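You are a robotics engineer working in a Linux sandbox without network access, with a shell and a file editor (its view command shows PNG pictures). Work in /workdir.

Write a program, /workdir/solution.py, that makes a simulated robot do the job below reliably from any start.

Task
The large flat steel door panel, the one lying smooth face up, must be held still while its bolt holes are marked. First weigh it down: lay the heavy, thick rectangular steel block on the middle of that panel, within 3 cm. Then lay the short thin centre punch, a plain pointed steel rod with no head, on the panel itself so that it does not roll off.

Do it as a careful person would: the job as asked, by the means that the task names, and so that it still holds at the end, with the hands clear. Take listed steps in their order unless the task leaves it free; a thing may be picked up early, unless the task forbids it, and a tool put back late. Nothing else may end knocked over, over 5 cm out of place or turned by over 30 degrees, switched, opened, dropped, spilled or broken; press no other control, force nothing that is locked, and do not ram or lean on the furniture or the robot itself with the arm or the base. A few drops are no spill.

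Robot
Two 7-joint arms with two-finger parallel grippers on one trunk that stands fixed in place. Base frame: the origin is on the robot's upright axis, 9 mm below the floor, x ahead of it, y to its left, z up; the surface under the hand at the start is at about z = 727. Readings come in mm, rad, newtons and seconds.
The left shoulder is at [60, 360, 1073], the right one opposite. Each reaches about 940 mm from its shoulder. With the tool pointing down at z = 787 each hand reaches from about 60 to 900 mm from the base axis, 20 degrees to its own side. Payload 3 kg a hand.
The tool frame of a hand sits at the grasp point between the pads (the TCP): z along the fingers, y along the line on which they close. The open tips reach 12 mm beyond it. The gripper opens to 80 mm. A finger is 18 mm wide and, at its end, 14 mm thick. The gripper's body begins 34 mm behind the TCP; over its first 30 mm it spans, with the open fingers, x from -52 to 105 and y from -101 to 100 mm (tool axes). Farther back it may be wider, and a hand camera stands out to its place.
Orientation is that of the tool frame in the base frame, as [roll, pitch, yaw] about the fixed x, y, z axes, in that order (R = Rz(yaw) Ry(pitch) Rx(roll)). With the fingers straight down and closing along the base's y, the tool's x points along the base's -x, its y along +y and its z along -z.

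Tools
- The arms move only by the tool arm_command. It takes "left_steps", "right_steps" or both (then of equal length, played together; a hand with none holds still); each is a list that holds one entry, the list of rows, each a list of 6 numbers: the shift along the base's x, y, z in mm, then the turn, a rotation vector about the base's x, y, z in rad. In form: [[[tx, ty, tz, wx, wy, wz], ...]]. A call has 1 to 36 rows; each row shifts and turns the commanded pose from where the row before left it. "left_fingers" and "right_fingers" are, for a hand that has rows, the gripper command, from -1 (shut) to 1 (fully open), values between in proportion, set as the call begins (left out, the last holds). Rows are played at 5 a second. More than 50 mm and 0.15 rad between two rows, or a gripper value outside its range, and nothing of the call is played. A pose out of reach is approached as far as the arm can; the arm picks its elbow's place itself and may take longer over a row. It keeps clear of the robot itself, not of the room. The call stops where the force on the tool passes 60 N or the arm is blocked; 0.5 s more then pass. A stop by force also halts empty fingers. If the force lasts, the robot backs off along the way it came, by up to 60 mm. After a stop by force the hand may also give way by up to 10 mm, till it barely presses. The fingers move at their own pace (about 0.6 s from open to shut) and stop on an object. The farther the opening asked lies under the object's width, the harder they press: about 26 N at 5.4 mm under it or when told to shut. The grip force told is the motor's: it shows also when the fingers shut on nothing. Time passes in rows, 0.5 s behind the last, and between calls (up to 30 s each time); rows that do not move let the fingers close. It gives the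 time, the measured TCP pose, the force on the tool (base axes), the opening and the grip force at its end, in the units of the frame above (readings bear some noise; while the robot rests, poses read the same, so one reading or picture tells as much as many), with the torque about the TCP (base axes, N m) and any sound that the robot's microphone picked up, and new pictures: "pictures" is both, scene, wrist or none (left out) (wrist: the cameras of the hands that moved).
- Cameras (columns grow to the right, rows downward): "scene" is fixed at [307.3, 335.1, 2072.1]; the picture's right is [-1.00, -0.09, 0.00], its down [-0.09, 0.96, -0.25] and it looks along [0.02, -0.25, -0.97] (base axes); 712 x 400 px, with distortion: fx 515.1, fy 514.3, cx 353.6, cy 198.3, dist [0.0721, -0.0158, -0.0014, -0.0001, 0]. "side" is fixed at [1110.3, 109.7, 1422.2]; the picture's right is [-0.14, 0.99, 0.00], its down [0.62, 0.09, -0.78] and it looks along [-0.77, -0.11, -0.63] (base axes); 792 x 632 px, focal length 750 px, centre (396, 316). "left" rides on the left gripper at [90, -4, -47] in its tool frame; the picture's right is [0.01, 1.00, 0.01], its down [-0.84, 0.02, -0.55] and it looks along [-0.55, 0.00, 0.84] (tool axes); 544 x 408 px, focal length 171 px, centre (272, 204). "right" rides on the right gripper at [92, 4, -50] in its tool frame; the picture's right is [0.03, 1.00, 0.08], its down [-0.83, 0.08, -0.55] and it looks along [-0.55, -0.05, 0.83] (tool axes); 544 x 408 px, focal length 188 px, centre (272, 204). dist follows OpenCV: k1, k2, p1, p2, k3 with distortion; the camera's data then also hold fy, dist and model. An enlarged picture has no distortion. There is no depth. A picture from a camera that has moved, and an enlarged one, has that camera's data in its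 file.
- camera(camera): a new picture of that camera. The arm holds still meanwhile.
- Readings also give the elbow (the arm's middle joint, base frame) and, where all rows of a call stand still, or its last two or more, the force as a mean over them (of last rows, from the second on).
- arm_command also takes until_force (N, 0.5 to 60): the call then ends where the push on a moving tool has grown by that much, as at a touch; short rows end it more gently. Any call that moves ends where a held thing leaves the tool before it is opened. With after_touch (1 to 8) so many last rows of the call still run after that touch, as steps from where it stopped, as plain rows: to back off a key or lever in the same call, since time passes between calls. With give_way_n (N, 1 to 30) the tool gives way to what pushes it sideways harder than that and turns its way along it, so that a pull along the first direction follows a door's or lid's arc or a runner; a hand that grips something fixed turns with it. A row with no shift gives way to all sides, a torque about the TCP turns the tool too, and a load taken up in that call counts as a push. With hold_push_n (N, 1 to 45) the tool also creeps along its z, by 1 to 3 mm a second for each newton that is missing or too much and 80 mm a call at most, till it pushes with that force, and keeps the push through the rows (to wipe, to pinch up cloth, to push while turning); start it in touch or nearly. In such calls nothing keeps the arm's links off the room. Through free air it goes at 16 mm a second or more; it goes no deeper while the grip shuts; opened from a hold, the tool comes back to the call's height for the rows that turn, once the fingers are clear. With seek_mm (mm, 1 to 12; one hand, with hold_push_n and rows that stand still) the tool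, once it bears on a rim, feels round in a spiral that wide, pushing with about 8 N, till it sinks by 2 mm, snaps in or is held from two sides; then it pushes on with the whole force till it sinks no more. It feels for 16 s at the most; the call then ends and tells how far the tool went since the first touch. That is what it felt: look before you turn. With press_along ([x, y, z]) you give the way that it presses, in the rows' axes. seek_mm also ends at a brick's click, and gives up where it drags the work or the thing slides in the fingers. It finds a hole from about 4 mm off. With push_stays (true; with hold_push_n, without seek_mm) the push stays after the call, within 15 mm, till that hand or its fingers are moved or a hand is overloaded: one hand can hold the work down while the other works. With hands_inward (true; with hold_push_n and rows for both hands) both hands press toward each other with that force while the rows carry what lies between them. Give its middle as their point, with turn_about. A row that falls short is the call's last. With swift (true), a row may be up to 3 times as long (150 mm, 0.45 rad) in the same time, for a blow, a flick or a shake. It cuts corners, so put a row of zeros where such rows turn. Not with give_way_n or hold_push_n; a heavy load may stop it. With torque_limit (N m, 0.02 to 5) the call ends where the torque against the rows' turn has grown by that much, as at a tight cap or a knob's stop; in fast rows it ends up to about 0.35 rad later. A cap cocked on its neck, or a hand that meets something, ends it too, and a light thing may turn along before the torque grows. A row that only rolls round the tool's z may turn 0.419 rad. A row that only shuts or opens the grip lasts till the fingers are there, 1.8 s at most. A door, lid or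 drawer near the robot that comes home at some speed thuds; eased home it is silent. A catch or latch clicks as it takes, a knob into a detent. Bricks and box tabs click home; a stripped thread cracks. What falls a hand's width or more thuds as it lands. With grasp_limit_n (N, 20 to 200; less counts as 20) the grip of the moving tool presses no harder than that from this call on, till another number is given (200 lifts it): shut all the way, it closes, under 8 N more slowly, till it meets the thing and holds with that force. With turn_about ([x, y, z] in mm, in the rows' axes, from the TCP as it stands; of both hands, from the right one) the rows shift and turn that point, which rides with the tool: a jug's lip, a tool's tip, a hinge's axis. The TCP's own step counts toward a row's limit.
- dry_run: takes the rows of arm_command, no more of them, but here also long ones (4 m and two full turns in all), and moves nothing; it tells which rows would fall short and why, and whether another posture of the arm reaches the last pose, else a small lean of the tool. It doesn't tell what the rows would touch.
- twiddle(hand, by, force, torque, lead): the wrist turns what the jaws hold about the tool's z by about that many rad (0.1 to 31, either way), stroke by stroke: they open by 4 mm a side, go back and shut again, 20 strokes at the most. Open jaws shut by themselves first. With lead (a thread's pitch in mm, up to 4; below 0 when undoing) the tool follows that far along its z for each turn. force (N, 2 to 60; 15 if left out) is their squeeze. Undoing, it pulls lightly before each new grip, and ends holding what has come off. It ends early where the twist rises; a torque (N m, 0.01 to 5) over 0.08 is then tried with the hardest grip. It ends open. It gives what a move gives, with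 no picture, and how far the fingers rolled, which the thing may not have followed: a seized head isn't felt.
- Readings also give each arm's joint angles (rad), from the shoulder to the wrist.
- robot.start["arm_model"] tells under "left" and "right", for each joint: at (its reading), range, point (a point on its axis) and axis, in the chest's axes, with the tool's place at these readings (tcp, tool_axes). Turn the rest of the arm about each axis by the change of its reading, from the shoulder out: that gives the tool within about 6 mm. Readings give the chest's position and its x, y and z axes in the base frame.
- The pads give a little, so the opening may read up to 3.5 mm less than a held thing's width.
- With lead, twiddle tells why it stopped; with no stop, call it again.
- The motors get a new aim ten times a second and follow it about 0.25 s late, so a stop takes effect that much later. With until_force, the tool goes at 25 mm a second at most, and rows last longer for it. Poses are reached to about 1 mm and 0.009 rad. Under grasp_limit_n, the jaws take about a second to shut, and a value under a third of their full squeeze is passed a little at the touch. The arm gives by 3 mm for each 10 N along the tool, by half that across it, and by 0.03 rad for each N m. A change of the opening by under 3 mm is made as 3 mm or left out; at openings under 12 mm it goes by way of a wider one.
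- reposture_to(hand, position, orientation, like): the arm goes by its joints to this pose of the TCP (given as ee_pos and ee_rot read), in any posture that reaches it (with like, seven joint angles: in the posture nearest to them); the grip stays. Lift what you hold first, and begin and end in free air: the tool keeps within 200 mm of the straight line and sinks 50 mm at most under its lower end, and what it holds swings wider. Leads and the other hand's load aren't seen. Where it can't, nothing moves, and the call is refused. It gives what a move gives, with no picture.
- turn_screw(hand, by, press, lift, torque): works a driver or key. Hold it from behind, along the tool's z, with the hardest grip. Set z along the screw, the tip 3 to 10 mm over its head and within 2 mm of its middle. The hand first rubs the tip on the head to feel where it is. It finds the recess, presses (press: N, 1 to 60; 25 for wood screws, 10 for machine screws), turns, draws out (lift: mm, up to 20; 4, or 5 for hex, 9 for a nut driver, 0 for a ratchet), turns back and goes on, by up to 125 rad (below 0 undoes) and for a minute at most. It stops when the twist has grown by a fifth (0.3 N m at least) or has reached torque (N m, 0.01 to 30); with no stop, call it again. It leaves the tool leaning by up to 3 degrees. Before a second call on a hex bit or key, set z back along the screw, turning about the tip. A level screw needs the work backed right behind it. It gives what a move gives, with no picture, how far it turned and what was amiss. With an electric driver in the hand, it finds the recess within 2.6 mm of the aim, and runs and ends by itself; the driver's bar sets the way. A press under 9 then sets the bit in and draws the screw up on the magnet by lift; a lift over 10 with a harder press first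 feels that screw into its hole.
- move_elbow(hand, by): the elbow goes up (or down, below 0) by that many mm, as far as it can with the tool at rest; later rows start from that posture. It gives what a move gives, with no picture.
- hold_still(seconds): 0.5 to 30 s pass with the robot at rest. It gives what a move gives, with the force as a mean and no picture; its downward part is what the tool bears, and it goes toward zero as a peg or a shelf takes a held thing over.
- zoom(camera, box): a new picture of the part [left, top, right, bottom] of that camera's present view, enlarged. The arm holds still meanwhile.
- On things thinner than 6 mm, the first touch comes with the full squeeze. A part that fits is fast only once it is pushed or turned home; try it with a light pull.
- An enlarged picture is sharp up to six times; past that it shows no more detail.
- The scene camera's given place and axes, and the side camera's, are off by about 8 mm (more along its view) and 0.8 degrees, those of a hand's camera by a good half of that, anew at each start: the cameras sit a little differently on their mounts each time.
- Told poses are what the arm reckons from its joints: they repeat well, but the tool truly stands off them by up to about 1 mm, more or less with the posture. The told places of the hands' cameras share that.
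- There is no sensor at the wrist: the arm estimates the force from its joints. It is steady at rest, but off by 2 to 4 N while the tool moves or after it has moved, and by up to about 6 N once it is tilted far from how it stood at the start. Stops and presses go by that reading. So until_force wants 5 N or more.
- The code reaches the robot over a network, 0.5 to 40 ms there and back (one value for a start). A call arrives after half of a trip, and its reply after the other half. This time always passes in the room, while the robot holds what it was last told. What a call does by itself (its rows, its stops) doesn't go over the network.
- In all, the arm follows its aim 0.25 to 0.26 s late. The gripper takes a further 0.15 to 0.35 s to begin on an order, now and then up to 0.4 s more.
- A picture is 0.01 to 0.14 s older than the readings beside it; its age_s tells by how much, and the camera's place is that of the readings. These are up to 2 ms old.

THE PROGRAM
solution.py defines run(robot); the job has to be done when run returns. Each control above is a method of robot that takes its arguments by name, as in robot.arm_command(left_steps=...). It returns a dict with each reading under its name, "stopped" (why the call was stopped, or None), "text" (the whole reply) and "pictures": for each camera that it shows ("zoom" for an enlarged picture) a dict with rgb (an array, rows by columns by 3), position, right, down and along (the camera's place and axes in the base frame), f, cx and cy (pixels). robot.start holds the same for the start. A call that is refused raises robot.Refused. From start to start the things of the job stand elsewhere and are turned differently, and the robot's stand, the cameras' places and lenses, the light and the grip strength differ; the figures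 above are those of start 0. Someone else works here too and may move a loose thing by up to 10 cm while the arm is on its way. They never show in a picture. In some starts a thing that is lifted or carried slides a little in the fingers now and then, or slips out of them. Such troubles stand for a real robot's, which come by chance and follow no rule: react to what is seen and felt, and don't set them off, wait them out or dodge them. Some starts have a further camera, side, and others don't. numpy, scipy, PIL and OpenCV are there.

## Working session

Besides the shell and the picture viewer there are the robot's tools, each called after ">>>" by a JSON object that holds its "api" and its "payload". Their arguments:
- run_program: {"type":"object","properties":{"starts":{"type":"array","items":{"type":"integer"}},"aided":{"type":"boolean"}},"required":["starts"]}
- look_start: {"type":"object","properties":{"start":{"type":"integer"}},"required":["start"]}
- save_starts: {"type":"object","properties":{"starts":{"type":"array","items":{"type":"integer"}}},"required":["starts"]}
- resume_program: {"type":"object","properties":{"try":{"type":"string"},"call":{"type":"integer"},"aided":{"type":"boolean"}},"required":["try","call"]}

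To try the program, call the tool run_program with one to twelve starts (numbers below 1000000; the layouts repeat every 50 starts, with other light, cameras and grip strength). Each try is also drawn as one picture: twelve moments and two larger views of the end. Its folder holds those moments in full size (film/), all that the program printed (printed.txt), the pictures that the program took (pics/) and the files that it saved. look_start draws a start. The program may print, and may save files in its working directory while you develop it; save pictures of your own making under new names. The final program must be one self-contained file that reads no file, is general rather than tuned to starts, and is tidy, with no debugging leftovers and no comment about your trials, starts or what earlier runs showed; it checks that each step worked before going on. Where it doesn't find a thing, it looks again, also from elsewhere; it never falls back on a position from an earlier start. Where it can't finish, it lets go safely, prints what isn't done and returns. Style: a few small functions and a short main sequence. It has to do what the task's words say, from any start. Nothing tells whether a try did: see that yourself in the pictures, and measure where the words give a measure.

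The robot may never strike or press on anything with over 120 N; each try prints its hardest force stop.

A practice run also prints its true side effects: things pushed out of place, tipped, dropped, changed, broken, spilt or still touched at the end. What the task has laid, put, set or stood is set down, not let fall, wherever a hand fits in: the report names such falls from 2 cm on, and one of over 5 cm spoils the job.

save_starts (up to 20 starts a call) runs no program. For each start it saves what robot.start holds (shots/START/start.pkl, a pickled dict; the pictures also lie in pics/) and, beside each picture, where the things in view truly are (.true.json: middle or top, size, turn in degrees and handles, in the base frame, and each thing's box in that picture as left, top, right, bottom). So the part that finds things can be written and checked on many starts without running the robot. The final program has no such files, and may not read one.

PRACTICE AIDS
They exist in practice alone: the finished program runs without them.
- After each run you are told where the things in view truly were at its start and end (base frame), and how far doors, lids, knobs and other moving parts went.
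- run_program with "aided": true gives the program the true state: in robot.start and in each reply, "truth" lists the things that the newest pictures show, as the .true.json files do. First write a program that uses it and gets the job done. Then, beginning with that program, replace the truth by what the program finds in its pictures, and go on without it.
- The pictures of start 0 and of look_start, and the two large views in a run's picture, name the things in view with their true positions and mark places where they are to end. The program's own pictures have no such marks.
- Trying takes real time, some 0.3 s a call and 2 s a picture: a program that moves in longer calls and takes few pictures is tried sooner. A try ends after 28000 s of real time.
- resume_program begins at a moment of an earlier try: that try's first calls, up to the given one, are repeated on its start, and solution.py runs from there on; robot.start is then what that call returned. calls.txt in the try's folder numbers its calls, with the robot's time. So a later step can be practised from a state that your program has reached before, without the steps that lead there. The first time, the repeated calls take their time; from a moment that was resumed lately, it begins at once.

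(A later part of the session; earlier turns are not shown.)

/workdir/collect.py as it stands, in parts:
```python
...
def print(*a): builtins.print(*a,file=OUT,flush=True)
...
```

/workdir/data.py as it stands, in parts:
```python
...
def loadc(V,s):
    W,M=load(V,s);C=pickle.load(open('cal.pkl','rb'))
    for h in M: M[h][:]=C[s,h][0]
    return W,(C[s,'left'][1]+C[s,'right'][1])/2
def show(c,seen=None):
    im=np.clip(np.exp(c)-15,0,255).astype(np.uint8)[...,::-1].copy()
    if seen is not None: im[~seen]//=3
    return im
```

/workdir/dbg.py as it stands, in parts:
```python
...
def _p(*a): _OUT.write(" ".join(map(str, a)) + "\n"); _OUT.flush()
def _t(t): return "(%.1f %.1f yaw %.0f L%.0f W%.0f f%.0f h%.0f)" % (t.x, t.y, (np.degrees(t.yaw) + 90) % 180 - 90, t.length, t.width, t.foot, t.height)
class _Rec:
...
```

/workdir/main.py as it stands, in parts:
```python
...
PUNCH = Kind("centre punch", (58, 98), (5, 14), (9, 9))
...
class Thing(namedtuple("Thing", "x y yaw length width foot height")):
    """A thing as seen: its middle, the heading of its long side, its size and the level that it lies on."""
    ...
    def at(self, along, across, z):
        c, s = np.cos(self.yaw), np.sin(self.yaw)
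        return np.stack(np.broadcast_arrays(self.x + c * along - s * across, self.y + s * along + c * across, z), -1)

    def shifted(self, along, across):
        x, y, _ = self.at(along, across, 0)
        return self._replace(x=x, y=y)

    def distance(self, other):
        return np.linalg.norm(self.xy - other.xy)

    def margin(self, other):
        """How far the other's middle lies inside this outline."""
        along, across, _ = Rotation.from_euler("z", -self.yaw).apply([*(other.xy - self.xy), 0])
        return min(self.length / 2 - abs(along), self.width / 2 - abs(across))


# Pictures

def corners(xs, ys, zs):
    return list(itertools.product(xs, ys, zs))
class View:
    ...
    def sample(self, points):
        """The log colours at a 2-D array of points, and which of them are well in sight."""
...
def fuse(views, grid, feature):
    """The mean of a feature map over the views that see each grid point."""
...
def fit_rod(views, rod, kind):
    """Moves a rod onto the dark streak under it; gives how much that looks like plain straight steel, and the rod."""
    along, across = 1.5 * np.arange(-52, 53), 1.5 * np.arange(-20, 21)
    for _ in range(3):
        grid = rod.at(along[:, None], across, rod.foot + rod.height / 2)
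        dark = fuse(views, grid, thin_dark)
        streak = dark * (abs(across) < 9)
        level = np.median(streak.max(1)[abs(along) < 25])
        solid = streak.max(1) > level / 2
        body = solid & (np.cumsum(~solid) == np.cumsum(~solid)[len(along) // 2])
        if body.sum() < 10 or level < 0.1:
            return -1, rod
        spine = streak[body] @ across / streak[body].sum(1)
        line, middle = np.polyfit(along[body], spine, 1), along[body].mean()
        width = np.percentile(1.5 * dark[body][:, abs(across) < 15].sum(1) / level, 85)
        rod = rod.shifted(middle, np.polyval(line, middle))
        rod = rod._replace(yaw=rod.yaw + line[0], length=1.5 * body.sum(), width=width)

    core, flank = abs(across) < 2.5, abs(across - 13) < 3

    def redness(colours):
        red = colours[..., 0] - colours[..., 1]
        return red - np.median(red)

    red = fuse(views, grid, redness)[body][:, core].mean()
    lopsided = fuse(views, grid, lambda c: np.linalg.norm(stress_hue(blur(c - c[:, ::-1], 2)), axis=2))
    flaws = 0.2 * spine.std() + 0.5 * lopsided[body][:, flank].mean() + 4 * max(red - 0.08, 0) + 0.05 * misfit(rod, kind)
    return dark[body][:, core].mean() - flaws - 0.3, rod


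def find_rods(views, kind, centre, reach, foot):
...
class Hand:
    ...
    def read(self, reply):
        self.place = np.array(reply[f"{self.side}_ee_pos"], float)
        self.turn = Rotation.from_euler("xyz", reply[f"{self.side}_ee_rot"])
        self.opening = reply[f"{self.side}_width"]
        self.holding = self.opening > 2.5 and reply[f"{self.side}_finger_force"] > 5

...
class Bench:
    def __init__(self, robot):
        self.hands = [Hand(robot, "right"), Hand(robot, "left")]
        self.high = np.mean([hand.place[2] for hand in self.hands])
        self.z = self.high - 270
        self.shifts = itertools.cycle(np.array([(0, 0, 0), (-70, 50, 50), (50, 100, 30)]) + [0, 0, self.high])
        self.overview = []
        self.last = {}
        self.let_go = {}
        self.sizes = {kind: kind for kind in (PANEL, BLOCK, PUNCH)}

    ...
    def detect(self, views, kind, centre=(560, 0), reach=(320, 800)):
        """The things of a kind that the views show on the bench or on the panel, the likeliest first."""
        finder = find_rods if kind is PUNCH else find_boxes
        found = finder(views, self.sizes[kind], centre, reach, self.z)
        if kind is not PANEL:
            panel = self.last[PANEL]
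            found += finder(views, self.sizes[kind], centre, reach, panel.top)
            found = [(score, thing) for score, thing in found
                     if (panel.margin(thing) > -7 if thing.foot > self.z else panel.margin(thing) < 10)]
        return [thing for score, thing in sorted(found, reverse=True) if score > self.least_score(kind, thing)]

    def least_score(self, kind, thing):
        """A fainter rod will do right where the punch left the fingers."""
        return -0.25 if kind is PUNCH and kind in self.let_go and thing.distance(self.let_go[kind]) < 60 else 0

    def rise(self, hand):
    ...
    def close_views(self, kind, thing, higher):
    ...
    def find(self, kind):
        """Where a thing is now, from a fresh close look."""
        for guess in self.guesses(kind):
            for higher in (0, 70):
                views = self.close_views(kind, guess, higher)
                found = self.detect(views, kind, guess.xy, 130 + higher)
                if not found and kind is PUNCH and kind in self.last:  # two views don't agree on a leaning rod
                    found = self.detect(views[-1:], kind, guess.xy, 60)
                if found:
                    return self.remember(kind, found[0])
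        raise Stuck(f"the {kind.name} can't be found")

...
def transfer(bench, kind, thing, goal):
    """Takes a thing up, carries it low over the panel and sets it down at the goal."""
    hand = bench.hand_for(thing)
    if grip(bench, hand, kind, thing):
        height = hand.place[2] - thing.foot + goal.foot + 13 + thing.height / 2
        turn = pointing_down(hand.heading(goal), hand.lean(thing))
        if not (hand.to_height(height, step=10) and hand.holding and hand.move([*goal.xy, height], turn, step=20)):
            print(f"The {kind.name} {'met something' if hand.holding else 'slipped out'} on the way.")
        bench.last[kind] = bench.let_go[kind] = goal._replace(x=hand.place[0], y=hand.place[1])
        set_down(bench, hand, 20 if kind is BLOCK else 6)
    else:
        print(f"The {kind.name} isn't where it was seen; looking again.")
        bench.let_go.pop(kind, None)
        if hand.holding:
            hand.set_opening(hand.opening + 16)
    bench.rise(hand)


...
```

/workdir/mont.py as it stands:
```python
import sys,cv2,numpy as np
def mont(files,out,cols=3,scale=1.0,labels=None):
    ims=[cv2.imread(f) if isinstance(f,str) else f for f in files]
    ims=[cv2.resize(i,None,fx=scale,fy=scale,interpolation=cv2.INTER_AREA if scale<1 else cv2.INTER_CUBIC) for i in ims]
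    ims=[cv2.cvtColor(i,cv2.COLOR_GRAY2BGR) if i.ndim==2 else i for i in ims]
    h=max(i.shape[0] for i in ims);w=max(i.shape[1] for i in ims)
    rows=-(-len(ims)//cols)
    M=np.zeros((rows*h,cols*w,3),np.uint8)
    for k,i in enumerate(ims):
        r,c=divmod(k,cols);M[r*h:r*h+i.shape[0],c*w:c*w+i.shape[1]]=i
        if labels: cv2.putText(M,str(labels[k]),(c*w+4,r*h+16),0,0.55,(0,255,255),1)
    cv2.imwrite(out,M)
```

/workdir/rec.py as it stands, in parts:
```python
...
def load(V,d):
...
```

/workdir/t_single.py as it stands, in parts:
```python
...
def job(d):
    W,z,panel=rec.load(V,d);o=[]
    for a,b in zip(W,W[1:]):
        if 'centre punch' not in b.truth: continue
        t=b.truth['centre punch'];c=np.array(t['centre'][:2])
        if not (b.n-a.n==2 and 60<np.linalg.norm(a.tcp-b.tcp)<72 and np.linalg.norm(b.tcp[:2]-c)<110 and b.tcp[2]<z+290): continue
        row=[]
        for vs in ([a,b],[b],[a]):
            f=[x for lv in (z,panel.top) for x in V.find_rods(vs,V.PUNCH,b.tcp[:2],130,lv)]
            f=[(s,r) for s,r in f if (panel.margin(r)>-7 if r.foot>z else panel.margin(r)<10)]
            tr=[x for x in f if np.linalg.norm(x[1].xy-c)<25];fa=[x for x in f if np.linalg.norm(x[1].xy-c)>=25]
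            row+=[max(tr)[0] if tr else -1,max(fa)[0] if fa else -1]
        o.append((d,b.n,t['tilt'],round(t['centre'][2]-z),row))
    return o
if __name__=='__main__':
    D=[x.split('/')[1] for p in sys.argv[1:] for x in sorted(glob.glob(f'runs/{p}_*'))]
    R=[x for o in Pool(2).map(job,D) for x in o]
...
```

View /workdir/v/see.png

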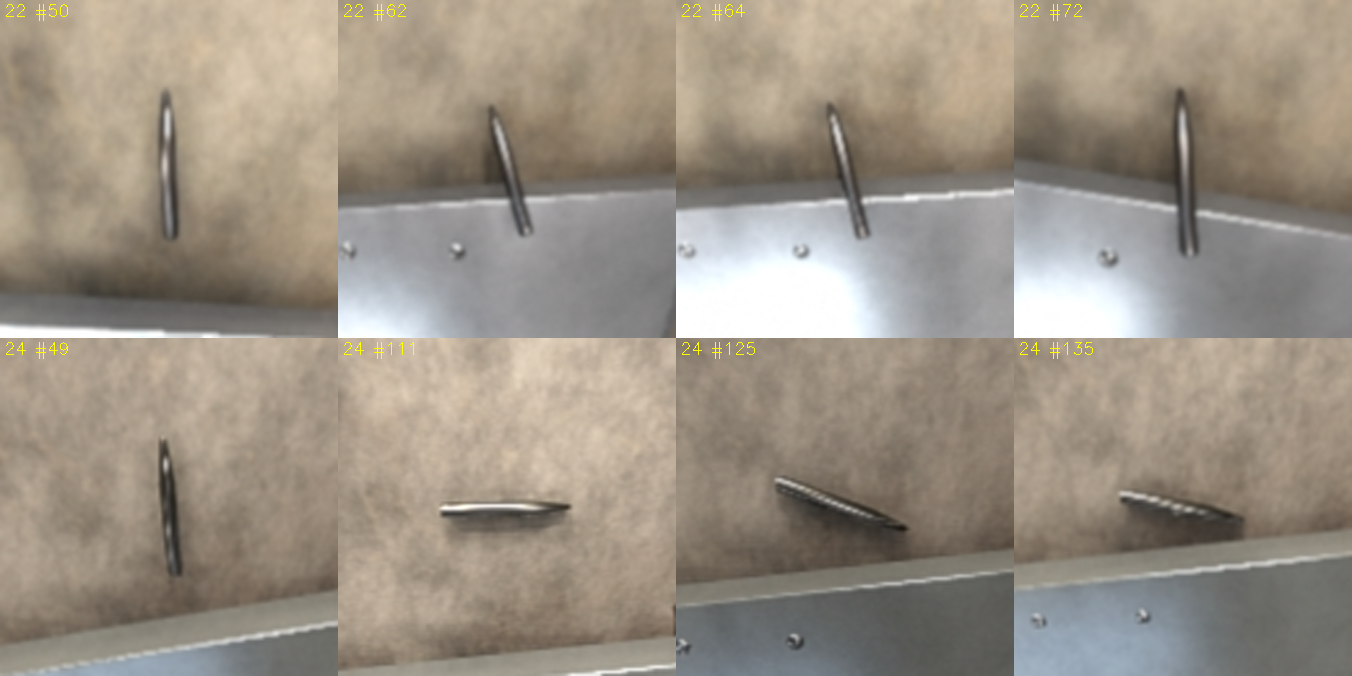

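```bash
cd /workdir && cp main.py main_v2.py && python3 - <<'EOF'
s=open('main.py').read()
def rep(a,b):
    global s
    assert s.count(a)==1,a
    s=s.replace(a,b)
rep('''        return min(self.length / 2 - abs(along), self.width / 2 - abs(across))
''','''        return min(self.length / 2 - abs(along), self.width / 2 - abs(across))

    def overlap(self, other):
        """How far the other's inner end reaches into this outline."""
        return max(self.margin(other.shifted(end * other.length / 2, 0)) for end in (1, -1))
''')
rep("        self.let_go = {}\n","        self.misses = 0\n")
rep("(panel.margin(thing) > -7 if thing.foot > self.z else panel.margin(thing) < 10)","(panel.overlap(thing) > 6 if thing.foot > self.z else panel.overlap(thing) < 22)")
rep('''        """A fainter rod will do right where the punch left the fingers."""
        return -0.25 if kind is PUNCH and kind in self.let_go and thing.distance(self.let_go[kind]) < 60 else 0
''','''        """A fainter rod will do where the punch last was, though less so with each grip that misses."""
        near = kind is PUNCH and kind in self.last and thing.distance(self.last[kind]) < 60
        return min(0.04 * self.misses - 0.25, 0) if near else 0
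''')
rep('''            for higher in (0, 70):
                views = self.close_views(kind, guess, higher)
''','''            for higher, turn in ((0, 0), (70, 0), (0, np.pi / 2)):
                views = self.close_views(kind, guess._replace(yaw=guess.yaw + turn), higher)
''')
rep("        bench.last[kind] = bench.let_go[kind] = goal._replace(x=hand.place[0], y=hand.place[1])\n","        bench.last[kind], bench.misses = goal._replace(x=hand.place[0], y=hand.place[1]), 0\n")
rep("        bench.let_go.pop(kind, None)\n","        bench.misses += 1\n")
open('main.py','w').write(s)
EOF
sed -i 's/(panel.margin(r)>-7 if r.foot>z else panel.margin(r)<10)/(panel.overlap(r)>6 if r.foot>z else panel.overlap(r)<22)/' t_single.py
time python3 t_single.py 006 008 012 | cut -c1-110
```

```text
90
0 [-1.   -2.31 -1.   -1.62 -1.   -2.15]
5 [-0.21 -1.39 -0.23 -1.27 -0.28 -1.37]
25 [ 0.25 -0.77  0.16 -0.61  0.23 -0.52]
50 [ 0.35 -0.38  0.26 -0.43  0.3  -0.34]
75 [ 0.39 -0.31  0.32 -0.28  0.34 -0.19]
95 [ 0.44 -0.11  0.38 -0.08  0.39 -0.06]
100 [ 0.45 -0.01  0.42  0.    0.42  0.01]
008_start11 63 90 39 [ 0.45 -0.01  0.33 -0.08  0.39 -0.52]
008_start18 65 90 34 [ 0.17 -0.32  0.06 -0.17  0.15 -0.61]
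012_start22 50 90 3 [ 0.18 -0.38  0.16  0.    0.17 -0.35]
012_start22 64 53 23 [-0.29 -0.66 -0.4  -0.36 -0.31 -1.  ]
012_start22 72 53 23 [-0.19 -0.23 -0.13 -0.43 -0.25 -0.19]
012_start22 76 53 23 [-0.47 -0.12 -1.   -0.56 -0.39 -0.19]
012_start24 77 90 3 [ 0.07 -1.69  0.07 -1.41 -0.03 -1.42]
012_start24 87 90 3 [-0.23 -1.12 -0.18 -1.35 -0.58 -0.47]
012_start24 101 90 3 [ 0.06 -1.36  0.01 -0.48 -0.01 -1.73]
012_start24 111 90 3 [-0.05 -0.18 -0.15 -0.7  -0.09 -1.25]
012_start24 125 90 3 [-0.12 -2.25 -0.26 -1.54 -0.07 -2.15]
012_start24 135 90 3 [-1.   -1.02 -1.   -0.63 -0.35 -1.96]
012_start24 139 90 3 [-1.   -0.48 -1.   -0.48 -1.   -1.22]
012_start26 50 90 4 [ 0.16 -2.31  0.04 -1.    0.2  -0.27]
012_start26 106 90 38 [-0.01 -0.97 -0.03 -0.58 -0.14 -0.62]
012_start26 133 90 38 [ 0.24 -0.79  0.06 -0.13  0.28 -0.65]
012_start26 137 90 38 [ 0.24 -0.9   0.07 -0.08  0.3  -0.32]
real	0m31.627s
user	0m48.244s
sys	0m1.623s
```

```bash
cd /workdir && cat t_rod.py data.py; ls runs | tr '\n' ' '; du -sh runs
```

```text
import main as V,time,sys
from data import *
for case in sys.argv[1:]:
  T=[];F=[]
  for s in S:
    W,z=loadc(V,s)
    sv=[W[h+'s%d'%i] for h in 'lr' for i in range(5)]
    vs,c,r,f={'survey':(sv,(560,0),(320,800),z),'hover':([W['rp150']],W['rp150'].tcp[:2],120,z),'p70':([W['rp70']],W['rp70'].tcp[:2],120,z),
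      'placed':([W['rpp150']],W['rpp150'].tcp[:2],120,z+32)}[case]
    B=V.find_rods(vs,V.PUNCH,c,r,f)
    ok=lambda b: np.linalg.norm(b.xy-vs[0].truth[PU]['centre'][:2])<15
    T.append(max([x for x,b in B if ok(b)],default=-9));F.append(max([x for x,b in B if not ok(b)],default=-9))
  print(case,'\n',np.round(T,2),'\n',np.round(F,2))
import pickle,glob,numpy as np
from scipy.spatial.transform import Rotation
BL,PA,PU='steel backing bar','steel cabinet door panel','centre punch'
S=[1,2,3,7,9,13,15,23,25,28,30,33]
def load(V,s):
    L=pickle.load(open(f'runs/004_start{s}/log.pkl','rb'))
    M={'left':np.zeros(6),'right':np.zeros(6)};out={}
    for l in L:
        w=20 if l['tag'].startswith('pp') else 8 if l['tag']=='plift' else 55 if l['tag'] in('blift','bcarry') else 80
        v=V.View(l['pic'],M[l['hand']],np.array(l['pos']),Rotation.from_euler('xyz',l['rot']),w)
        v.truth=l['truth'];v.tcp=np.array(l['pos']);v.rgb=l['pic']['rgb']
        out[l['hand'][0]+l['tag']]=v
    return out,M
def loadc(V,s):
    W,M=load(V,s);C=pickle.load(open('cal.pkl','rb'))
    for h in M: M[h][:]=C[s,h][0]
    return W,(C[s,'left'][1]+C[s,'right'][1])/2
def show(c,seen=None):
    im=np.clip(np.exp(c)-15,0,255).astype(np.uint8)[...,::-1].copy()
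    if seen is not None: im[~seen]//=3
    return im
003_start0 004_start1 004_start13 004_start15 004_start2 004_start23 004_start25 004_start28 004_start3 004_start30 004_start33 004_start7 004_start9 005_start7 006_start28 006_start4 006_start5 006_start6 007_start6 008_start10 008_start11 008_start12 008_start14 008_start16 008_start17 008_start18 008_start19 008_start56 008_start8 009_start20 009_start21 009_start22 010_start10 010_start16 010_start21 011_start10 011_start21 012_start22 012_start24 012_start26 012_start27 1.4G	runs
```

```bash
cd /workdir && cat > t_var.py <<'EOF'
"""t_var.py variant...: true vs false rod scores on recorded surveys and close pairs"""
import main as V, rec, data, numpy as np, glob, sys, cv2, pickle, variants
from multiprocessing import Pool
cv2.setNumThreads(1)
def cases(d):
    if d.startswith('004'):
        W,z=data.loadc(V,int(d.split('start')[1]))
        sv=[W[h+'s%d'%i] for h in 'lr' for i in range(5)]
        yield 'S',0,sv,(560,0),(320,800),z,None,sv[0].truth[data.PU]
        return
    W,z,panel=rec.load(V,d)
    yield 'S',0,W[:10],(560,0),(320,800),z,panel,W[9].truth['centre punch']
    seen=set()
    for a,b in zip(W,W[1:]):
        if 'centre punch' not in b.truth: continue
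        t=b.truth['centre punch'];c=np.array(t['centre'][:2])
        if not (b.n-a.n==2 and 60<np.linalg.norm(a.tcp-b.tcp)<72 and np.linalg.norm(b.tcp[:2]-c)<110 and b.tcp[2]<z+290): continue
        key=(tuple(c),tuple((b.tcp/20).round()))
        if key in seen: continue
        seen.add(key)
        yield 'C' if t['tilt']>80 else 'L',b.n,[a,b],b.tcp[:2],130,z,panel,t
def job(a):
    d,name=a;o=[]
    variants.use(name)
    for kind,n,vs,ctr,reach,z,panel,t in cases(d):
        c=np.array(t['centre'][:2])
        f=[x for lv in ([z,panel.top] if panel else [z]) for x in V.find_rods(vs,V.PUNCH,ctr,reach,lv)]
        if panel: f=[(s,r) for s,r in f if (panel.overlap(r)>6 if r.foot>z else panel.overlap(r)<22)]
        tr=[x for x in f if np.linalg.norm(x[1].xy-c)<25];fa=[x for x in f if np.linalg.norm(x[1].xy-c)>=25]
        o.append((kind,d,n,max(tr)[0] if tr else -1,max(fa)[0] if fa else -1,tuple(max(tr)[1]) if tr else None,tuple(max(fa)[1]) if fa else None,t))
    return o
if __name__=='__main__':
    D=[x.split('/')[1] for p in variants.RUNS for x in sorted(glob.glob(f'runs/{p}_*'))]
    for name in sys.argv[1:]:
        with Pool(2) as P: R=[x for o in P.map(job,[(d,name) for d in D],1) for x in o]
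        pickle.dump(R,open(f'v/var_{name}.pkl','wb'))
        print('==',name)
        for k in 'SCL':
            A=np.array([r[3:5] for r in R if r[0]==k])
            f=lambda x:' '.join('%.2f'%v for v in x).replace('0.','.')
            print(k,len(A),'true low',f(np.sort(A[:,0])[:10]),'med',f([np.median(A[:,0])]),'| false high',f(-np.sort(-A[:,1])[:8]))
EOF
cat > variants.py <<'EOF'
import main as V, numpy as np, cv2
RUNS=['004','006','008','009','012']
blur=V.blur
base=V.thin_dark; basefit=V.fit_rod
def mk(k=1.0,op=5,hat=13,sat=0.2):
    def f(colours):
        grey = blur(colours.mean(2), 0.6)
        ground = cv2.medianBlur(np.uint8(grey * 45), 23).astype(np.float32) / 45
        dark = cv2.morphologyEx(np.minimum(grey, ground-k*(grey-ground).clip(0)), cv2.MORPH_OPEN, np.ones((op, op)))
        depth = cv2.morphologyEx(dark, cv2.MORPH_BLACKHAT, cv2.getStructuringElement(cv2.MORPH_ELLIPSE, (hat, hat)))
        return depth ** 2 / (depth ** 2 + sat ** 2)
    return f
def use(n):
    V.fit_rod=basefit
    V.thin_dark={'base':base,'m1':mk(1.0),'m5':mk(0.5),'o7':mk(0,7)}[n]
EOF
time python3 t_var.py base m1 m5
```

```text
== base
S 33 true low .16 .19 .19 .20 .22 .23 .23 .25 .25 .27 med .32 | false high .03 -.04 -.07 -.08 -.08 -.09 -.11 -.11
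C 96 true low -1.00 -1.00 -.23 -.12 -.05 -.01 .02 .06 .07 .15 med .34 | false high -.01 -.04 -.08 -.09 -.13 -.14 -.14 -.15
L 5 true low -.48 -.47 -.31 -.29 -.19 med -.31 | false high -.07 -.12 -.13 -.23 -.66
== m1
S 33 true low .16 .17 .18 .19 .19 .24 .24 .25 .26 .27 med .33 | false high .10 .01 -.04 -.09 -.09 -.10 -.11 -.14
C 96 true low -.61 -.39 -.21 -.12 -.05 -.02 .04 .04 .10 .10 med .32 | false high -.17 -.18 -.18 -.18 -.18 -.18 -.18 -.19
L 5 true low -.63 -.46 -.40 -.28 -.15 med -.40 | false high -.32 -.44 -.51 -.53 -1.00
== m5
S 33 true low .15 .17 .18 .18 .22 .24 .24 .26 .27 .28 med .33 | false high .02 -.05 -.05 -.05 -.09 -.12 -.12 -.12
C 96 true low -1.00 -.47 -.26 -.15 -.07 -.04 -.01 .06 .06 .14 med .32 | false high -.05 -.07 -.16 -.16 -.17 -.17 -.17 -.17
L 5 true low -1.00 -.61 -.45 -.39 -.23 med -.45 | false high -.13 -.17 -.27 -.49 -.57
real	2m7.650s
user	3m55.654s
sys	0m10.590s
```

```bash
cd /workdir && cat > t_show.py <<'EOF'
import main as V, pickle, sys, numpy as np, t_var, data, variants
from mont import mont
name=sys.argv[1];variants.use(name)
R=pickle.load(open(f'v/var_{name}.pkl','rb'))
pick=[(r,6,4) for k in 'SC' for r in sorted([r for r in R if r[0]==k],key=lambda r:-r[4])[:5]]+[(r,5,3) for k,n in (('S',2),('C',10)) for r in sorted([r for r in R if r[0]==k],key=lambda r:r[3])[:n] if r[5]]
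ims=[];lab=[]
for r,i,j in pick:
    for kind,n,vs,*_ in t_var.cases(r[1]):
        if n==r[2]: break
    t=V.Thing(*r[i]);g=t.at(1.5*np.arange(-52,53)[:,None],1.5*np.arange(-20,21),t.foot+4.5)
    col=V.fuse(vs,g,lambda c:c)/V.fuse(vs,g,lambda c:c*0+1).clip(1e-3)
    ims.append(np.hstack([data.show(col),np.uint8(np.dstack([V.fuse(vs,g,V.thin_dark)]*3)*255)]));lab.append('%s %s %s#%d %.2f'%('FT'[i==5],r[1][1:3],r[1][9:],r[2],r[j]))
mont(ims,'v/show.png',7,2.3,lab)
EOF
python3 t_show.py base
```

```text
(no output)
```

View /workdir/v/show.png

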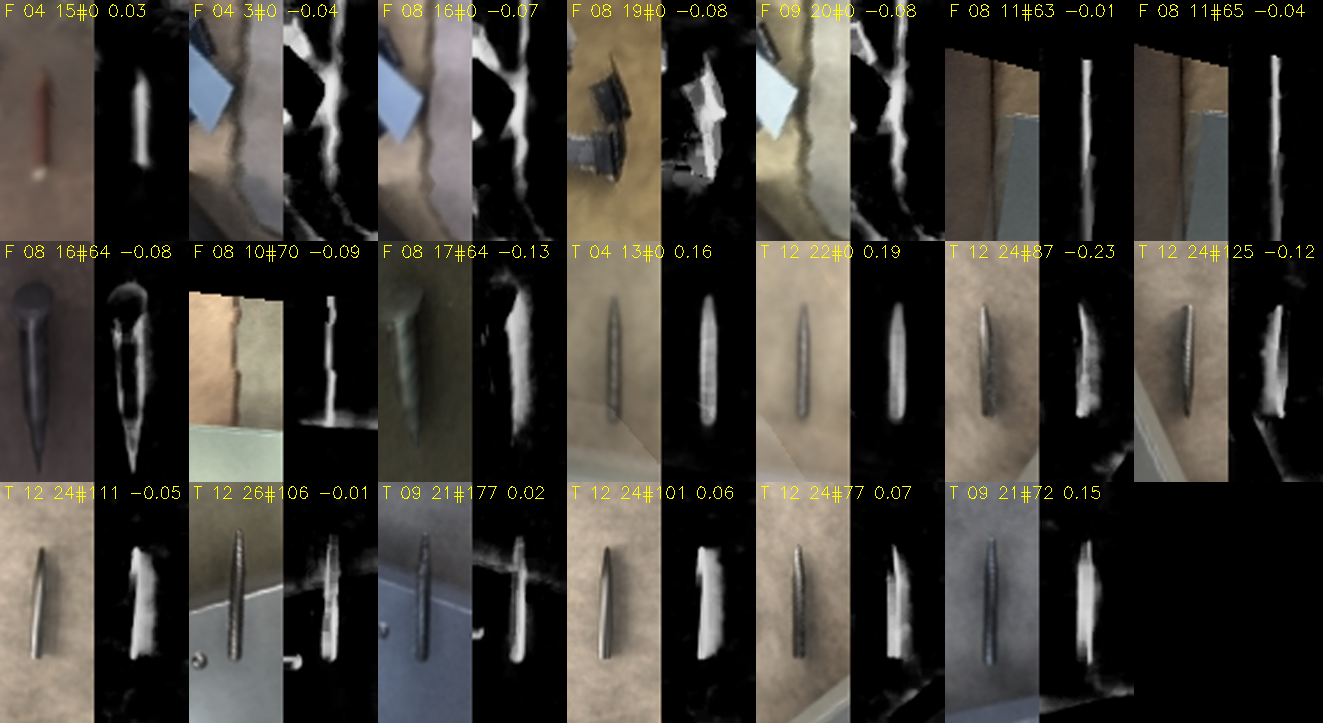

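```bash
cd /workdir && cat > t_feat.py <<'EOF'
"""collect all rod candidates with their score terms"""
import main as V, t_var, variants, numpy as np, glob, pickle, cv2, inspect
from multiprocessing import Pool
src=inspect.getsource(V.fit_rod).replace("    return dark[body]","    TERMS.append((rod,dict(dark=dark[body][:, core].mean(),spine=spine.std(),lop=lopsided[body][:, flank].mean(),red=red,L=rod.length,W=rod.width),dict(dark=dark,body=body,cols=[(c.astype(np.float16),s) for c,s in (v.sample(grid) for v in views) if s.any()])))\n    return dark[body]")
V.TERMS=[];exec(src,V.__dict__)
def job(d):
    o=[]
    for kind,n,vs,ctr,reach,z,panel,t in t_var.cases(d):
        V.TERMS.clear()
        f=[x for lv in ([z,panel.top] if panel else [z]) for x in V.find_rods(vs,V.PUNCH,ctr,reach,lv)]
        sc={r:s for s,r in f}
        for r,T,M in V.TERMS:
            if panel and not (panel.overlap(r)>6 if r.foot>z else panel.overlap(r)<22): continue
            true=np.linalg.norm(r.xy-t['centre'][:2])<25
            if true or sc[r]>-0.7: o.append(dict(kind=kind,d=d,n=n,true=true,score=sc[r],rod=tuple(r),truth=t,M=M,**T))
    return o
if __name__=='__main__':
    D=[x.split('/')[1] for p in variants.RUNS for x in sorted(glob.glob(f'runs/{p}_*'))]
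    with Pool(2) as P: R=[x for o in P.map(job,D,1) for x in o]
    pickle.dump(R,open('v/feat.pkl','wb'))
    best={}
    for r in R:
        k=(r['d'],r['n'],r['true'])
        if k not in best or best[k]['score']<r['score']: best[k]=r
    B=list(best.values())
    for r in sorted([r for r in B if r['true']],key=lambda r:r['score'])[:18]+sorted([r for r in B if not r['true']],key=lambda r:-r['score'])[:14]:
        print(r['kind'],'FT'[int(r['true'])],r['d'][1:3],r['d'][9:],r['n'],*['%s %.2f'%(k,r[k]) for k in ('score','dark','spine','lop','red')],'L%.0f W%.0f'%(r['L'],r['W']))
    T=[r for r in B if r['true'] and r['kind']!='L']
    for k in ('dark','spine','lop','red','L','W'): print(k,np.percentile([r[k] for r in T],[0,5,50,95,100]).round(2))
EOF
python3 t_feat.py
```

```text
L T 09 22 67 score -0.48 dark 0.45 spine 1.06 lop 0.29 red -0.00 L52 W14
L T 12 22 76 score -0.47 dark 0.55 spine 1.28 lop 0.37 red 0.00 L52 W12
L T 09 22 63 score -0.31 dark 0.34 spine 0.73 lop 0.29 red -0.01 L62 W15
L T 12 22 64 score -0.29 dark 0.42 spine 1.24 lop 0.32 red 0.01 L63 W12
C T 12 24 87 score -0.23 dark 0.53 spine 1.24 lop 0.42 red -0.03 L74 W11
L T 12 22 72 score -0.19 dark 0.51 spine 1.17 lop 0.33 red -0.01 L64 W13
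C T 12 24 125 score -0.12 dark 0.57 spine 1.02 lop 0.37 red -0.03 L74 W12
C T 12 24 111 score -0.05 dark 0.63 spine 1.38 lop 0.21 red -0.02 L74 W12
C T 12 26 106 score -0.01 dark 0.57 spine 0.65 lop 0.29 red 0.02 L75 W10
C T 09 21 177 score 0.02 dark 0.61 spine 0.89 lop 0.24 red 0.01 L76 W8
C T 12 24 101 score 0.06 dark 0.70 spine 1.10 lop 0.24 red -0.02 L74 W13
C T 12 24 77 score 0.07 dark 0.66 spine 0.66 lop 0.33 red -0.03 L74 W12
C T 09 21 72 score 0.15 dark 0.63 spine 0.68 lop 0.09 red -0.03 L81 W12
C T 12 26 50 score 0.16 dark 0.57 spine 0.36 lop 0.09 red -0.00 L82 W10
C T 08 18 63 score 0.16 dark 0.64 spine 0.25 lop 0.25 red 0.04 L72 W9
S T 04 13 0 score 0.16 dark 0.57 spine 0.18 lop 0.13 red -0.02 L82 W10
C T 08 18 65 score 0.17 dark 0.65 spine 0.27 lop 0.24 red 0.04 L70 W9
C T 09 22 50 score 0.17 dark 0.59 spine 0.40 lop 0.07 red -0.03 L75 W9
S F 04 15 0 score 0.03 dark 0.66 spine 0.28 lop 0.12 red 0.12 L57 W9
C F 08 11 63 score -0.01 dark 0.62 spine 0.26 lop 0.55 red 0.05 L80 W5
S F 04 3 0 score -0.04 dark 0.72 spine 1.05 lop 0.50 red 0.01 L75 W12
C F 08 11 65 score -0.04 dark 0.60 spine 0.32 lop 0.55 red 0.05 L86 W5
L F 09 22 63 score -0.07 dark 0.60 spine 0.58 lop 0.48 red 0.08 L64 W9
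S F 08 16 0 score -0.07 dark 0.71 spine 1.13 lop 0.51 red 0.02 L70 W10
S F 08 19 0 score -0.08 dark 0.76 spine 0.66 lop 0.79 red -0.09 L78 W14
S F 09 20 0 score -0.08 dark 0.71 spine 1.34 lop 0.44 red 0.02 L84 W11
C F 08 16 64 score -0.08 dark 0.52 spine 0.78 lop 0.29 red -0.03 L62 W8
S F 06 5 0 score -0.09 dark 0.70 spine 1.33 lop 0.44 red 0.06 L84 W11
C F 08 10 70 score -0.09 dark 0.56 spine 0.87 lop 0.35 red 0.08 L86 W5
S F 06 4 0 score -0.11 dark 0.70 spine 1.24 lop 0.53 red 0.05 L87 W11
S F 08 12 0 score -0.11 dark 0.64 spine 1.28 lop 0.40 red 0.03 L88 W12
S F 04 2 0 score -0.12 dark 0.67 spine 0.48 lop 0.09 red 0.12 L54 W10
dark [0.53 0.58 0.75 0.83 0.84]
spine [0.1  0.12 0.23 0.66 1.38]
lop [0.06 0.06 0.11 0.24 0.42]
red [-0.06 -0.04 -0.01  0.05  0.06]
L [70.5 72.  78.  85.5 90. ]
W [ 7.95  8.88 10.29 11.6  12.9 ]
```

```bash
cd /workdir && cat > t_w.py <<'EOF'
import pickle,numpy as np,main as V
R=pickle.load(open('v/feat.pkl','rb'))
along, across = 1.5 * np.arange(-52, 53), 1.5 * np.arange(-20, 21)
for r in R:
    d,b=r['M']['dark'],r['M']['body'];st=d*(abs(across)<9)
    sp=st[b]@across/st[b].sum(1);e=sp-np.polyval(np.polyfit(along[b],sp,1),along[b])
    r['mad']=np.median(abs(sp-np.median(sp)));r['rough']=np.abs(np.diff(sp)).mean()
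    gap=abs(along-along[b].mean())-r['L']/2
    r['past']=st.max(1)[(gap>3)&(gap<25)].mean() if ((gap>3)&(gap<25)).any() else 1
    ring=(gap[:,None]<25)&(abs(across)<22)&~((gap[:,None]<3)&(abs(across)<10))
    r['ring']=d[ring].mean()
def mis(r,L=(58,98),W=(5,14)): return max(L[0]-r['L'],r['L']-L[1],0)+max(W[0]-r['W'],r['W']-W[1],0)
def ev(name,f,show=0):
    best={}
    for r in R:
        k=(r['d'],r['n'],r['true']);s=f(r)
        if k not in best or best[k][0]<s: best[k]=(s,r)
    g=lambda x:' '.join('%.2f'%v for v in x).replace('0.','.')
    B=list(best.values());print('--',name)
    for k in 'SCL':
        T=sorted(s for s,r in B if r['true'] and r['kind']==k);F=sorted((s for s,r in B if not r['true'] and r['kind']==k),reverse=True)
        print(' ',k,g(T[:10]),'med',g([np.median(T)]),'|',g(F[:8]))
    if show:
      for s,r in sorted([x for x in B if x[1]['true']],key=lambda x:x[0])[:show]+sorted([x for x in B if not x[1]['true']],key=lambda x:-x[0])[:show]:
        print(r['kind'],'FT'[int(r['true'])],r['d'][1:3],r['d'][9:],r['n'],'%.2f'%s,*['%s %.2f'%(k,r[k]) for k in ('dark','spine','mad','rough','lop','red','past','ring')],'L%.0f W%.0f'%(r['L'],r['W']))
red=lambda r:4*max(r['red']-0.08,0)
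if __name__=='__main__':
    ev('base',lambda r:r['score'],14)
EOF
python3 t_w.py
```

```text
-- base
  S .16 .19 .19 .20 .22 .23 .23 .25 .25 .27 med .32 | .03 -.04 -.07 -.08 -.08 -.09 -.11 -.11
  C -.23 -.12 -.05 -.01 .02 .06 .07 .15 .16 .16 med .34 | -.01 -.04 -.08 -.09 -.13 -.14 -.14 -.15
  L -.48 -.47 -.31 -.29 -.19 med -.31 | -.07 -.12 -.13 -.23 -.66
L T 09 22 67 -0.48 dark 0.45 spine 1.06 mad 0.48 rough 0.34 lop 0.29 red -0.00 past 0.05 ring 0.01 L52 W14
L T 12 22 76 -0.47 dark 0.55 spine 1.28 mad 0.93 rough 0.36 lop 0.37 red 0.00 past 0.07 ring 0.02 L52 W12
L T 09 22 63 -0.31 dark 0.34 spine 0.73 mad 0.22 rough 0.26 lop 0.29 red -0.01 past 0.04 ring 0.01 L62 W15
L T 12 22 64 -0.29 dark 0.42 spine 1.24 mad 0.92 rough 0.31 lop 0.32 red 0.01 past 0.03 ring 0.01 L63 W12
C T 12 24 87 -0.23 dark 0.53 spine 1.24 mad 0.74 rough 0.24 lop 0.42 red -0.03 past 0.00 ring 0.00 L74 W11
L T 12 22 72 -0.19 dark 0.51 spine 1.17 mad 1.16 rough 0.24 lop 0.33 red -0.01 past 0.00 ring 0.02 L64 W13
C T 12 24 125 -0.12 dark 0.57 spine 1.02 mad 0.60 rough 0.22 lop 0.37 red -0.03 past 0.13 ring 0.02 L74 W12
C T 12 24 111 -0.05 dark 0.63 spine 1.38 mad 1.00 rough 0.27 lop 0.21 red -0.02 past 0.02 ring 0.01 L74 W12
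C T 12 26 106 -0.01 dark 0.57 spine 0.65 mad 0.63 rough 0.20 lop 0.29 red 0.02 past 0.03 ring 0.02 L75 W10
C T 09 21 177 0.02 dark 0.61 spine 0.89 mad 0.53 rough 0.23 lop 0.24 red 0.01 past 0.02 ring 0.02 L76 W8
C T 12 24 101 0.06 dark 0.70 spine 1.10 mad 0.71 rough 0.19 lop 0.24 red -0.02 past 0.02 ring 0.00 L74 W13
C T 12 24 77 0.07 dark 0.66 spine 0.66 mad 0.36 rough 0.19 lop 0.33 red -0.03 past 0.05 ring 0.01 L74 W12
C T 09 21 72 0.15 dark 0.63 spine 0.68 mad 0.40 rough 0.15 lop 0.09 red -0.03 past 0.07 ring 0.01 L81 W12
C T 12 26 50 0.16 dark 0.57 spine 0.36 mad 0.21 rough 0.11 lop 0.09 red -0.00 past 0.03 ring 0.01 L82 W10
S F 04 15 0 0.03 dark 0.66 spine 0.28 mad 0.12 rough 0.10 lop 0.12 red 0.12 past 0.02 ring 0.00 L57 W9
C F 08 11 63 -0.01 dark 0.62 spine 0.26 mad 0.15 rough 0.10 lop 0.55 red 0.05 past 0.20 ring 0.02 L80 W5
S F 04 3 0 -0.04 dark 0.72 spine 1.05 mad 0.83 rough 0.31 lop 0.50 red 0.01 past 0.30 ring 0.06 L75 W12
C F 08 11 65 -0.04 dark 0.60 spine 0.32 mad 0.19 rough 0.15 lop 0.55 red 0.05 past 0.20 ring 0.01 L86 W5
L F 09 22 63 -0.07 dark 0.60 spine 0.58 mad 0.26 rough 0.25 lop 0.48 red 0.08 past 0.18 ring 0.02 L64 W9
S F 08 16 0 -0.07 dark 0.71 spine 1.13 mad 0.97 rough 0.33 lop 0.51 red 0.02 past 0.38 ring 0.05 L70 W10
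S F 08 19 0 -0.08 dark 0.76 spine 0.66 mad 0.48 rough 0.25 lop 0.79 red -0.09 past 0.07 ring 0.04 L78 W14
S F 09 20 0 -0.08 dark 0.71 spine 1.34 mad 0.98 rough 0.32 lop 0.44 red 0.02 past 0.41 ring 0.05 L84 W11
C F 08 16 64 -0.08 dark 0.52 spine 0.78 mad 0.53 rough 0.23 lop 0.29 red -0.03 past 0.36 ring 0.06 L62 W8
S F 06 5 0 -0.09 dark 0.70 spine 1.33 mad 0.97 rough 0.33 lop 0.44 red 0.06 past 0.39 ring 0.05 L84 W11
C F 08 10 70 -0.09 dark 0.56 spine 0.87 mad 0.60 rough 0.20 lop 0.35 red 0.08 past 0.00 ring 0.01 L86 W5
S F 06 4 0 -0.11 dark 0.70 spine 1.24 mad 0.75 rough 0.32 lop 0.53 red 0.05 past 0.34 ring 0.06 L87 W11
S F 08 12 0 -0.11 dark 0.64 spine 1.28 mad 0.72 rough 0.31 lop 0.40 red 0.03 past 0.28 ring 0.05 L88 W12
S F 04 2 0 -0.12 dark 0.67 spine 0.48 mad 0.08 rough 0.13 lop 0.09 red 0.12 past 0.04 ring 0.00 L54 W10
```

```bash
cd /workdir && cat > t_w2.py <<'EOF'
from t_w import *
T=[r for r in R if r['true'] and r['score']>0];print(np.percentile([r['past'] for r in T],[50,90,95,99,100]).round(2))
ev('a',lambda r:r['dark']-0.08*r['spine']-0.4*r['lop']-0.6*r['past']-5*max(r['red']-0.06,0)-0.05*mis(r,(58,98),(7.5,15))-0.3,9)
ev('b',lambda r:0.6*r['dark']-0.08*r['spine']-0.9*max(r['lop']-0.25,0)-0.6*r['past']-5*max(r['red']-0.06,0)-0.05*mis(r,(58,98),(7.5,15))-0.1,9)
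EOF
python3 t_w2.py
```

```text
[0.02 0.06 0.07 0.09 0.11]
-- a
  S .19 .22 .22 .23 .24 .24 .25 .26 .27 .28 med .34 | .05 .04 .03 .02 .02 .01 -.00 -.00
  C -.04 -.04 .08 .12 .13 .15 .19 .19 .20 .20 med .37 | -.01 -.02 -.11 -.11 -.11 -.12 -.15 -.15
  L -.36 -.32 -.16 -.13 -.02 med -.16 | -.16 -.22 -.23 -.27 -.65
L T 09 22 67 -0.36 dark 0.45 spine 1.06 mad 0.48 rough 0.34 lop 0.29 red -0.00 past 0.05 ring 0.01 L52 W14
L T 12 22 76 -0.32 dark 0.55 spine 1.28 mad 0.93 rough 0.36 lop 0.37 red 0.00 past 0.07 ring 0.02 L52 W12
L T 09 22 63 -0.16 dark 0.34 spine 0.73 mad 0.22 rough 0.26 lop 0.29 red -0.01 past 0.04 ring 0.01 L62 W15
L T 12 22 64 -0.13 dark 0.42 spine 1.24 mad 0.92 rough 0.31 lop 0.32 red 0.01 past 0.03 ring 0.01 L63 W12
C T 12 24 87 -0.04 dark 0.53 spine 1.24 mad 0.74 rough 0.24 lop 0.42 red -0.03 past 0.00 ring 0.00 L74 W11
C T 12 24 125 -0.04 dark 0.57 spine 1.02 mad 0.60 rough 0.22 lop 0.37 red -0.03 past 0.13 ring 0.02 L74 W12
L T 12 22 72 -0.02 dark 0.51 spine 1.17 mad 1.16 rough 0.24 lop 0.33 red -0.01 past 0.00 ring 0.02 L64 W13
C T 12 26 106 0.08 dark 0.57 spine 0.65 mad 0.63 rough 0.20 lop 0.29 red 0.02 past 0.03 ring 0.02 L75 W10
C T 12 24 111 0.12 dark 0.63 spine 1.38 mad 1.00 rough 0.27 lop 0.21 red -0.02 past 0.02 ring 0.01 L74 W12
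S F 08 19 0 0.05 dark 0.76 spine 0.66 mad 0.48 rough 0.25 lop 0.79 red -0.09 past 0.07 ring 0.04 L78 W14
S F 04 3 0 0.04 dark 0.78 spine 0.61 mad 0.44 rough 0.17 lop 0.73 red -0.11 past 0.11 ring 0.03 L66 W16
S F 06 5 0 0.03 dark 0.76 spine 0.43 mad 0.24 rough 0.19 lop 0.76 red -0.11 past 0.10 ring 0.04 L66 W16
S F 04 23 0 0.02 dark 0.66 spine 1.51 mad 0.77 rough 0.27 lop 0.38 red 0.02 past 0.11 ring 0.03 L74 W10
S F 08 17 0 0.02 dark 0.75 spine 0.70 mad 0.45 rough 0.21 lop 0.65 red -0.03 past 0.08 ring 0.03 L62 W16
S F 09 22 0 0.01 dark 0.75 spine 0.84 mad 0.51 rough 0.20 lop 0.69 red -0.09 past 0.05 ring 0.03 L63 W16
S F 06 4 0 -0.00 dark 0.79 spine 0.59 mad 0.26 rough 0.22 lop 0.74 red -0.12 past 0.09 ring 0.04 L64 W17
S F 08 56 0 -0.00 dark 0.69 spine 0.58 mad 0.50 rough 0.17 lop 0.62 red -0.08 past 0.07 ring 0.03 L69 W16
S F 04 9 0 -0.00 dark 0.71 spine 0.78 mad 0.51 rough 0.17 lop 0.74 red -0.11 past 0.04 ring 0.03 L87 W16
-- b
  S .22 .22 .22 .22 .23 .23 .24 .25 .25 .25 med .30 | -.01 -.10 -.12 -.12 -.15 -.15 -.15 -.17
  C -.04 -.02 .14 .14 .16 .18 .18 .19 .20 .22 med .32 | -.05 -.06 -.11 -.11 -.12 -.13 -.13 -.13
  L -.30 -.25 -.03 -.02 .04 med -.03 | -.22 -.27 -.28 -.30 -.61
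L T 12 22 76 -0.30 dark 0.55 spine 1.28 mad 0.93 rough 0.36 lop 0.37 red 0.00 past 0.07 ring 0.02 L52 W12
L T 09 22 67 -0.25 dark 0.45 spine 1.06 mad 0.48 rough 0.34 lop 0.29 red -0.00 past 0.05 ring 0.01 L52 W14
C T 12 24 87 -0.04 dark 0.53 spine 1.24 mad 0.74 rough 0.24 lop 0.42 red -0.03 past 0.00 ring 0.00 L74 W11
L T 12 22 64 -0.03 dark 0.42 spine 1.24 mad 0.92 rough 0.31 lop 0.32 red 0.01 past 0.03 ring 0.01 L63 W12
C T 12 24 125 -0.02 dark 0.57 spine 1.02 mad 0.60 rough 0.22 lop 0.37 red -0.03 past 0.13 ring 0.02 L74 W12
L T 09 22 63 -0.02 dark 0.34 spine 0.73 mad 0.22 rough 0.26 lop 0.29 red -0.01 past 0.04 ring 0.01 L62 W15
L T 12 22 72 0.04 dark 0.51 spine 1.17 mad 1.16 rough 0.24 lop 0.33 red -0.01 past 0.00 ring 0.02 L64 W13
C T 12 26 106 0.14 dark 0.57 spine 0.65 mad 0.63 rough 0.20 lop 0.29 red 0.02 past 0.03 ring 0.02 L75 W10
C T 12 24 77 0.14 dark 0.66 spine 0.66 mad 0.36 rough 0.19 lop 0.33 red -0.03 past 0.05 ring 0.01 L74 W12
S F 04 23 0 -0.01 dark 0.66 spine 1.51 mad 0.77 rough 0.27 lop 0.38 red 0.02 past 0.11 ring 0.03 L74 W10
C F 08 12 59 -0.05 dark 0.54 spine 1.69 mad 1.19 rough 0.30 lop 0.31 red 0.05 past 0.15 ring 0.01 L76 W10
C F 08 12 50 -0.06 dark 0.56 spine 1.70 mad 1.16 rough 0.26 lop 0.31 red 0.05 past 0.18 ring 0.02 L75 W10
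S F 04 15 0 -0.10 dark 0.66 spine 0.28 mad 0.12 rough 0.10 lop 0.12 red 0.12 past 0.02 ring 0.00 L57 W9
C F 08 16 64 -0.11 dark 0.52 spine 0.78 mad 0.53 rough 0.23 lop 0.29 red -0.03 past 0.36 ring 0.06 L62 W8
C F 12 24 49 -0.11 dark 0.32 spine 1.27 mad 0.27 rough 0.27 lop 0.32 red 0.03 past 0.06 ring 0.02 L87 W11
S F 08 12 0 -0.12 dark 0.64 spine 1.28 mad 0.72 rough 0.31 lop 0.40 red 0.03 past 0.28 ring 0.05 L88 W12
S F 04 7 0 -0.12 dark 0.54 spine 2.47 mad 1.05 rough 0.28 lop 0.39 red 0.01 past 0.03 ring 0.06 L93 W10
C F 08 11 50 -0.12 dark 0.47 spine 1.70 mad 0.51 rough 0.34 lop 0.36 red 0.05 past 0.11 ring 0.02 L72 W10
```

```bash
cd /workdir && cat > t_w2.py <<'EOF'
from t_w import *
def cnt(f): print('  false C above',[(t,sum(f(r)>t for r in R if not r['true'] and r['kind']!='S')) for t in (0,-.05,-.1,-.15,-.2,-.25)])
cnt(lambda r:r['score'])
for n,f in {
'c':lambda r:0.7*r['dark']-0.07*r['spine']**2-max(r['lop']-0.25,0)-0.7*r['past']-5*max(r['red']-0.06,0)-0.05*mis(r,(58,98),(7,15))-0.15,
'd':lambda r:0.7*r['dark']-0.07*r['spine']**2-r['lop']**2-0.7*r['past']-5*max(r['red']-0.06,0)-0.05*mis(r,(58,98),(7,15))-0.1,
'e':lambda r:0.7*r['dark']-0.07*r['spine']**2-r['lop']**2-3*r['past']**2-5*max(r['red']-0.06,0)-0.05*mis(r,(58,98),(7,15))-0.15,
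}.items(): ev(n,f);cnt(f)
EOF
python3 t_w2.py
```

```text
  false C above [(0, np.int64(0)), (-0.05, np.int64(2)), (-0.1, np.int64(5)), (-0.15, np.int64(11)), (-0.2, np.int64(18)), (-0.25, np.int64(28))]
-- c
  S .24 .24 .24 .24 .25 .25 .27 .27 .27 .28 med .33 | -.06 -.07 -.16 -.17 -.17 -.18 -.18 -.20
  C -.06 -.03 .14 .16 .16 .21 .21 .21 .22 .24 med .36 | -.11 -.13 -.13 -.13 -.15 -.15 -.16 -.16
  L -.33 -.26 -.05 -.02 .03 med -.05 | -.22 -.29 -.30 -.34 -.66
  false C above [(0, np.int64(0)), (-0.05, np.int64(0)), (-0.1, np.int64(0)), (-0.15, np.int64(6)), (-0.2, np.int64(15)), (-0.25, np.int64(33))]
-- d
  S .27 .28 .29 .29 .29 .30 .30 .31 .32 .32 med .36 | -.02 -.03 -.12 -.12 -.13 -.13 -.15 -.16
  C -.02 -.00 .15 .17 .19 .20 .23 .25 .25 .27 med .39 | -.08 -.09 -.12 -.12 -.12 -.12 -.13 -.13
  L -.30 -.26 -.04 -.02 .05 med -.04 | -.17 -.24 -.25 -.29 -.65
  false C above [(0, np.int64(0)), (-0.05, np.int64(0)), (-0.1, np.int64(2)), (-0.15, np.int64(12)), (-0.2, np.int64(26)), (-0.25, np.int64(46))]
-- e
  S .23 .24 .24 .26 .26 .27 .27 .28 .29 .29 med .33 | -.03 -.07 -.15 -.17 -.17 -.19 -.20 -.22
  C -.07 -.01 .11 .13 .16 .17 .20 .23 .23 .23 med .35 | -.10 -.13 -.13 -.14 -.14 -.15 -.15 -.16
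  L -.31 -.28 -.07 -.04 .00 med -.07 | -.20 -.28 -.29 -.33 -.67
  false C above [(0, np.int64(0)), (-0.05, np.int64(0)), (-0.1, np.int64(0)), (-0.15, np.int64(7)), (-0.2, np.int64(17)), (-0.25, np.int64(27))]
```

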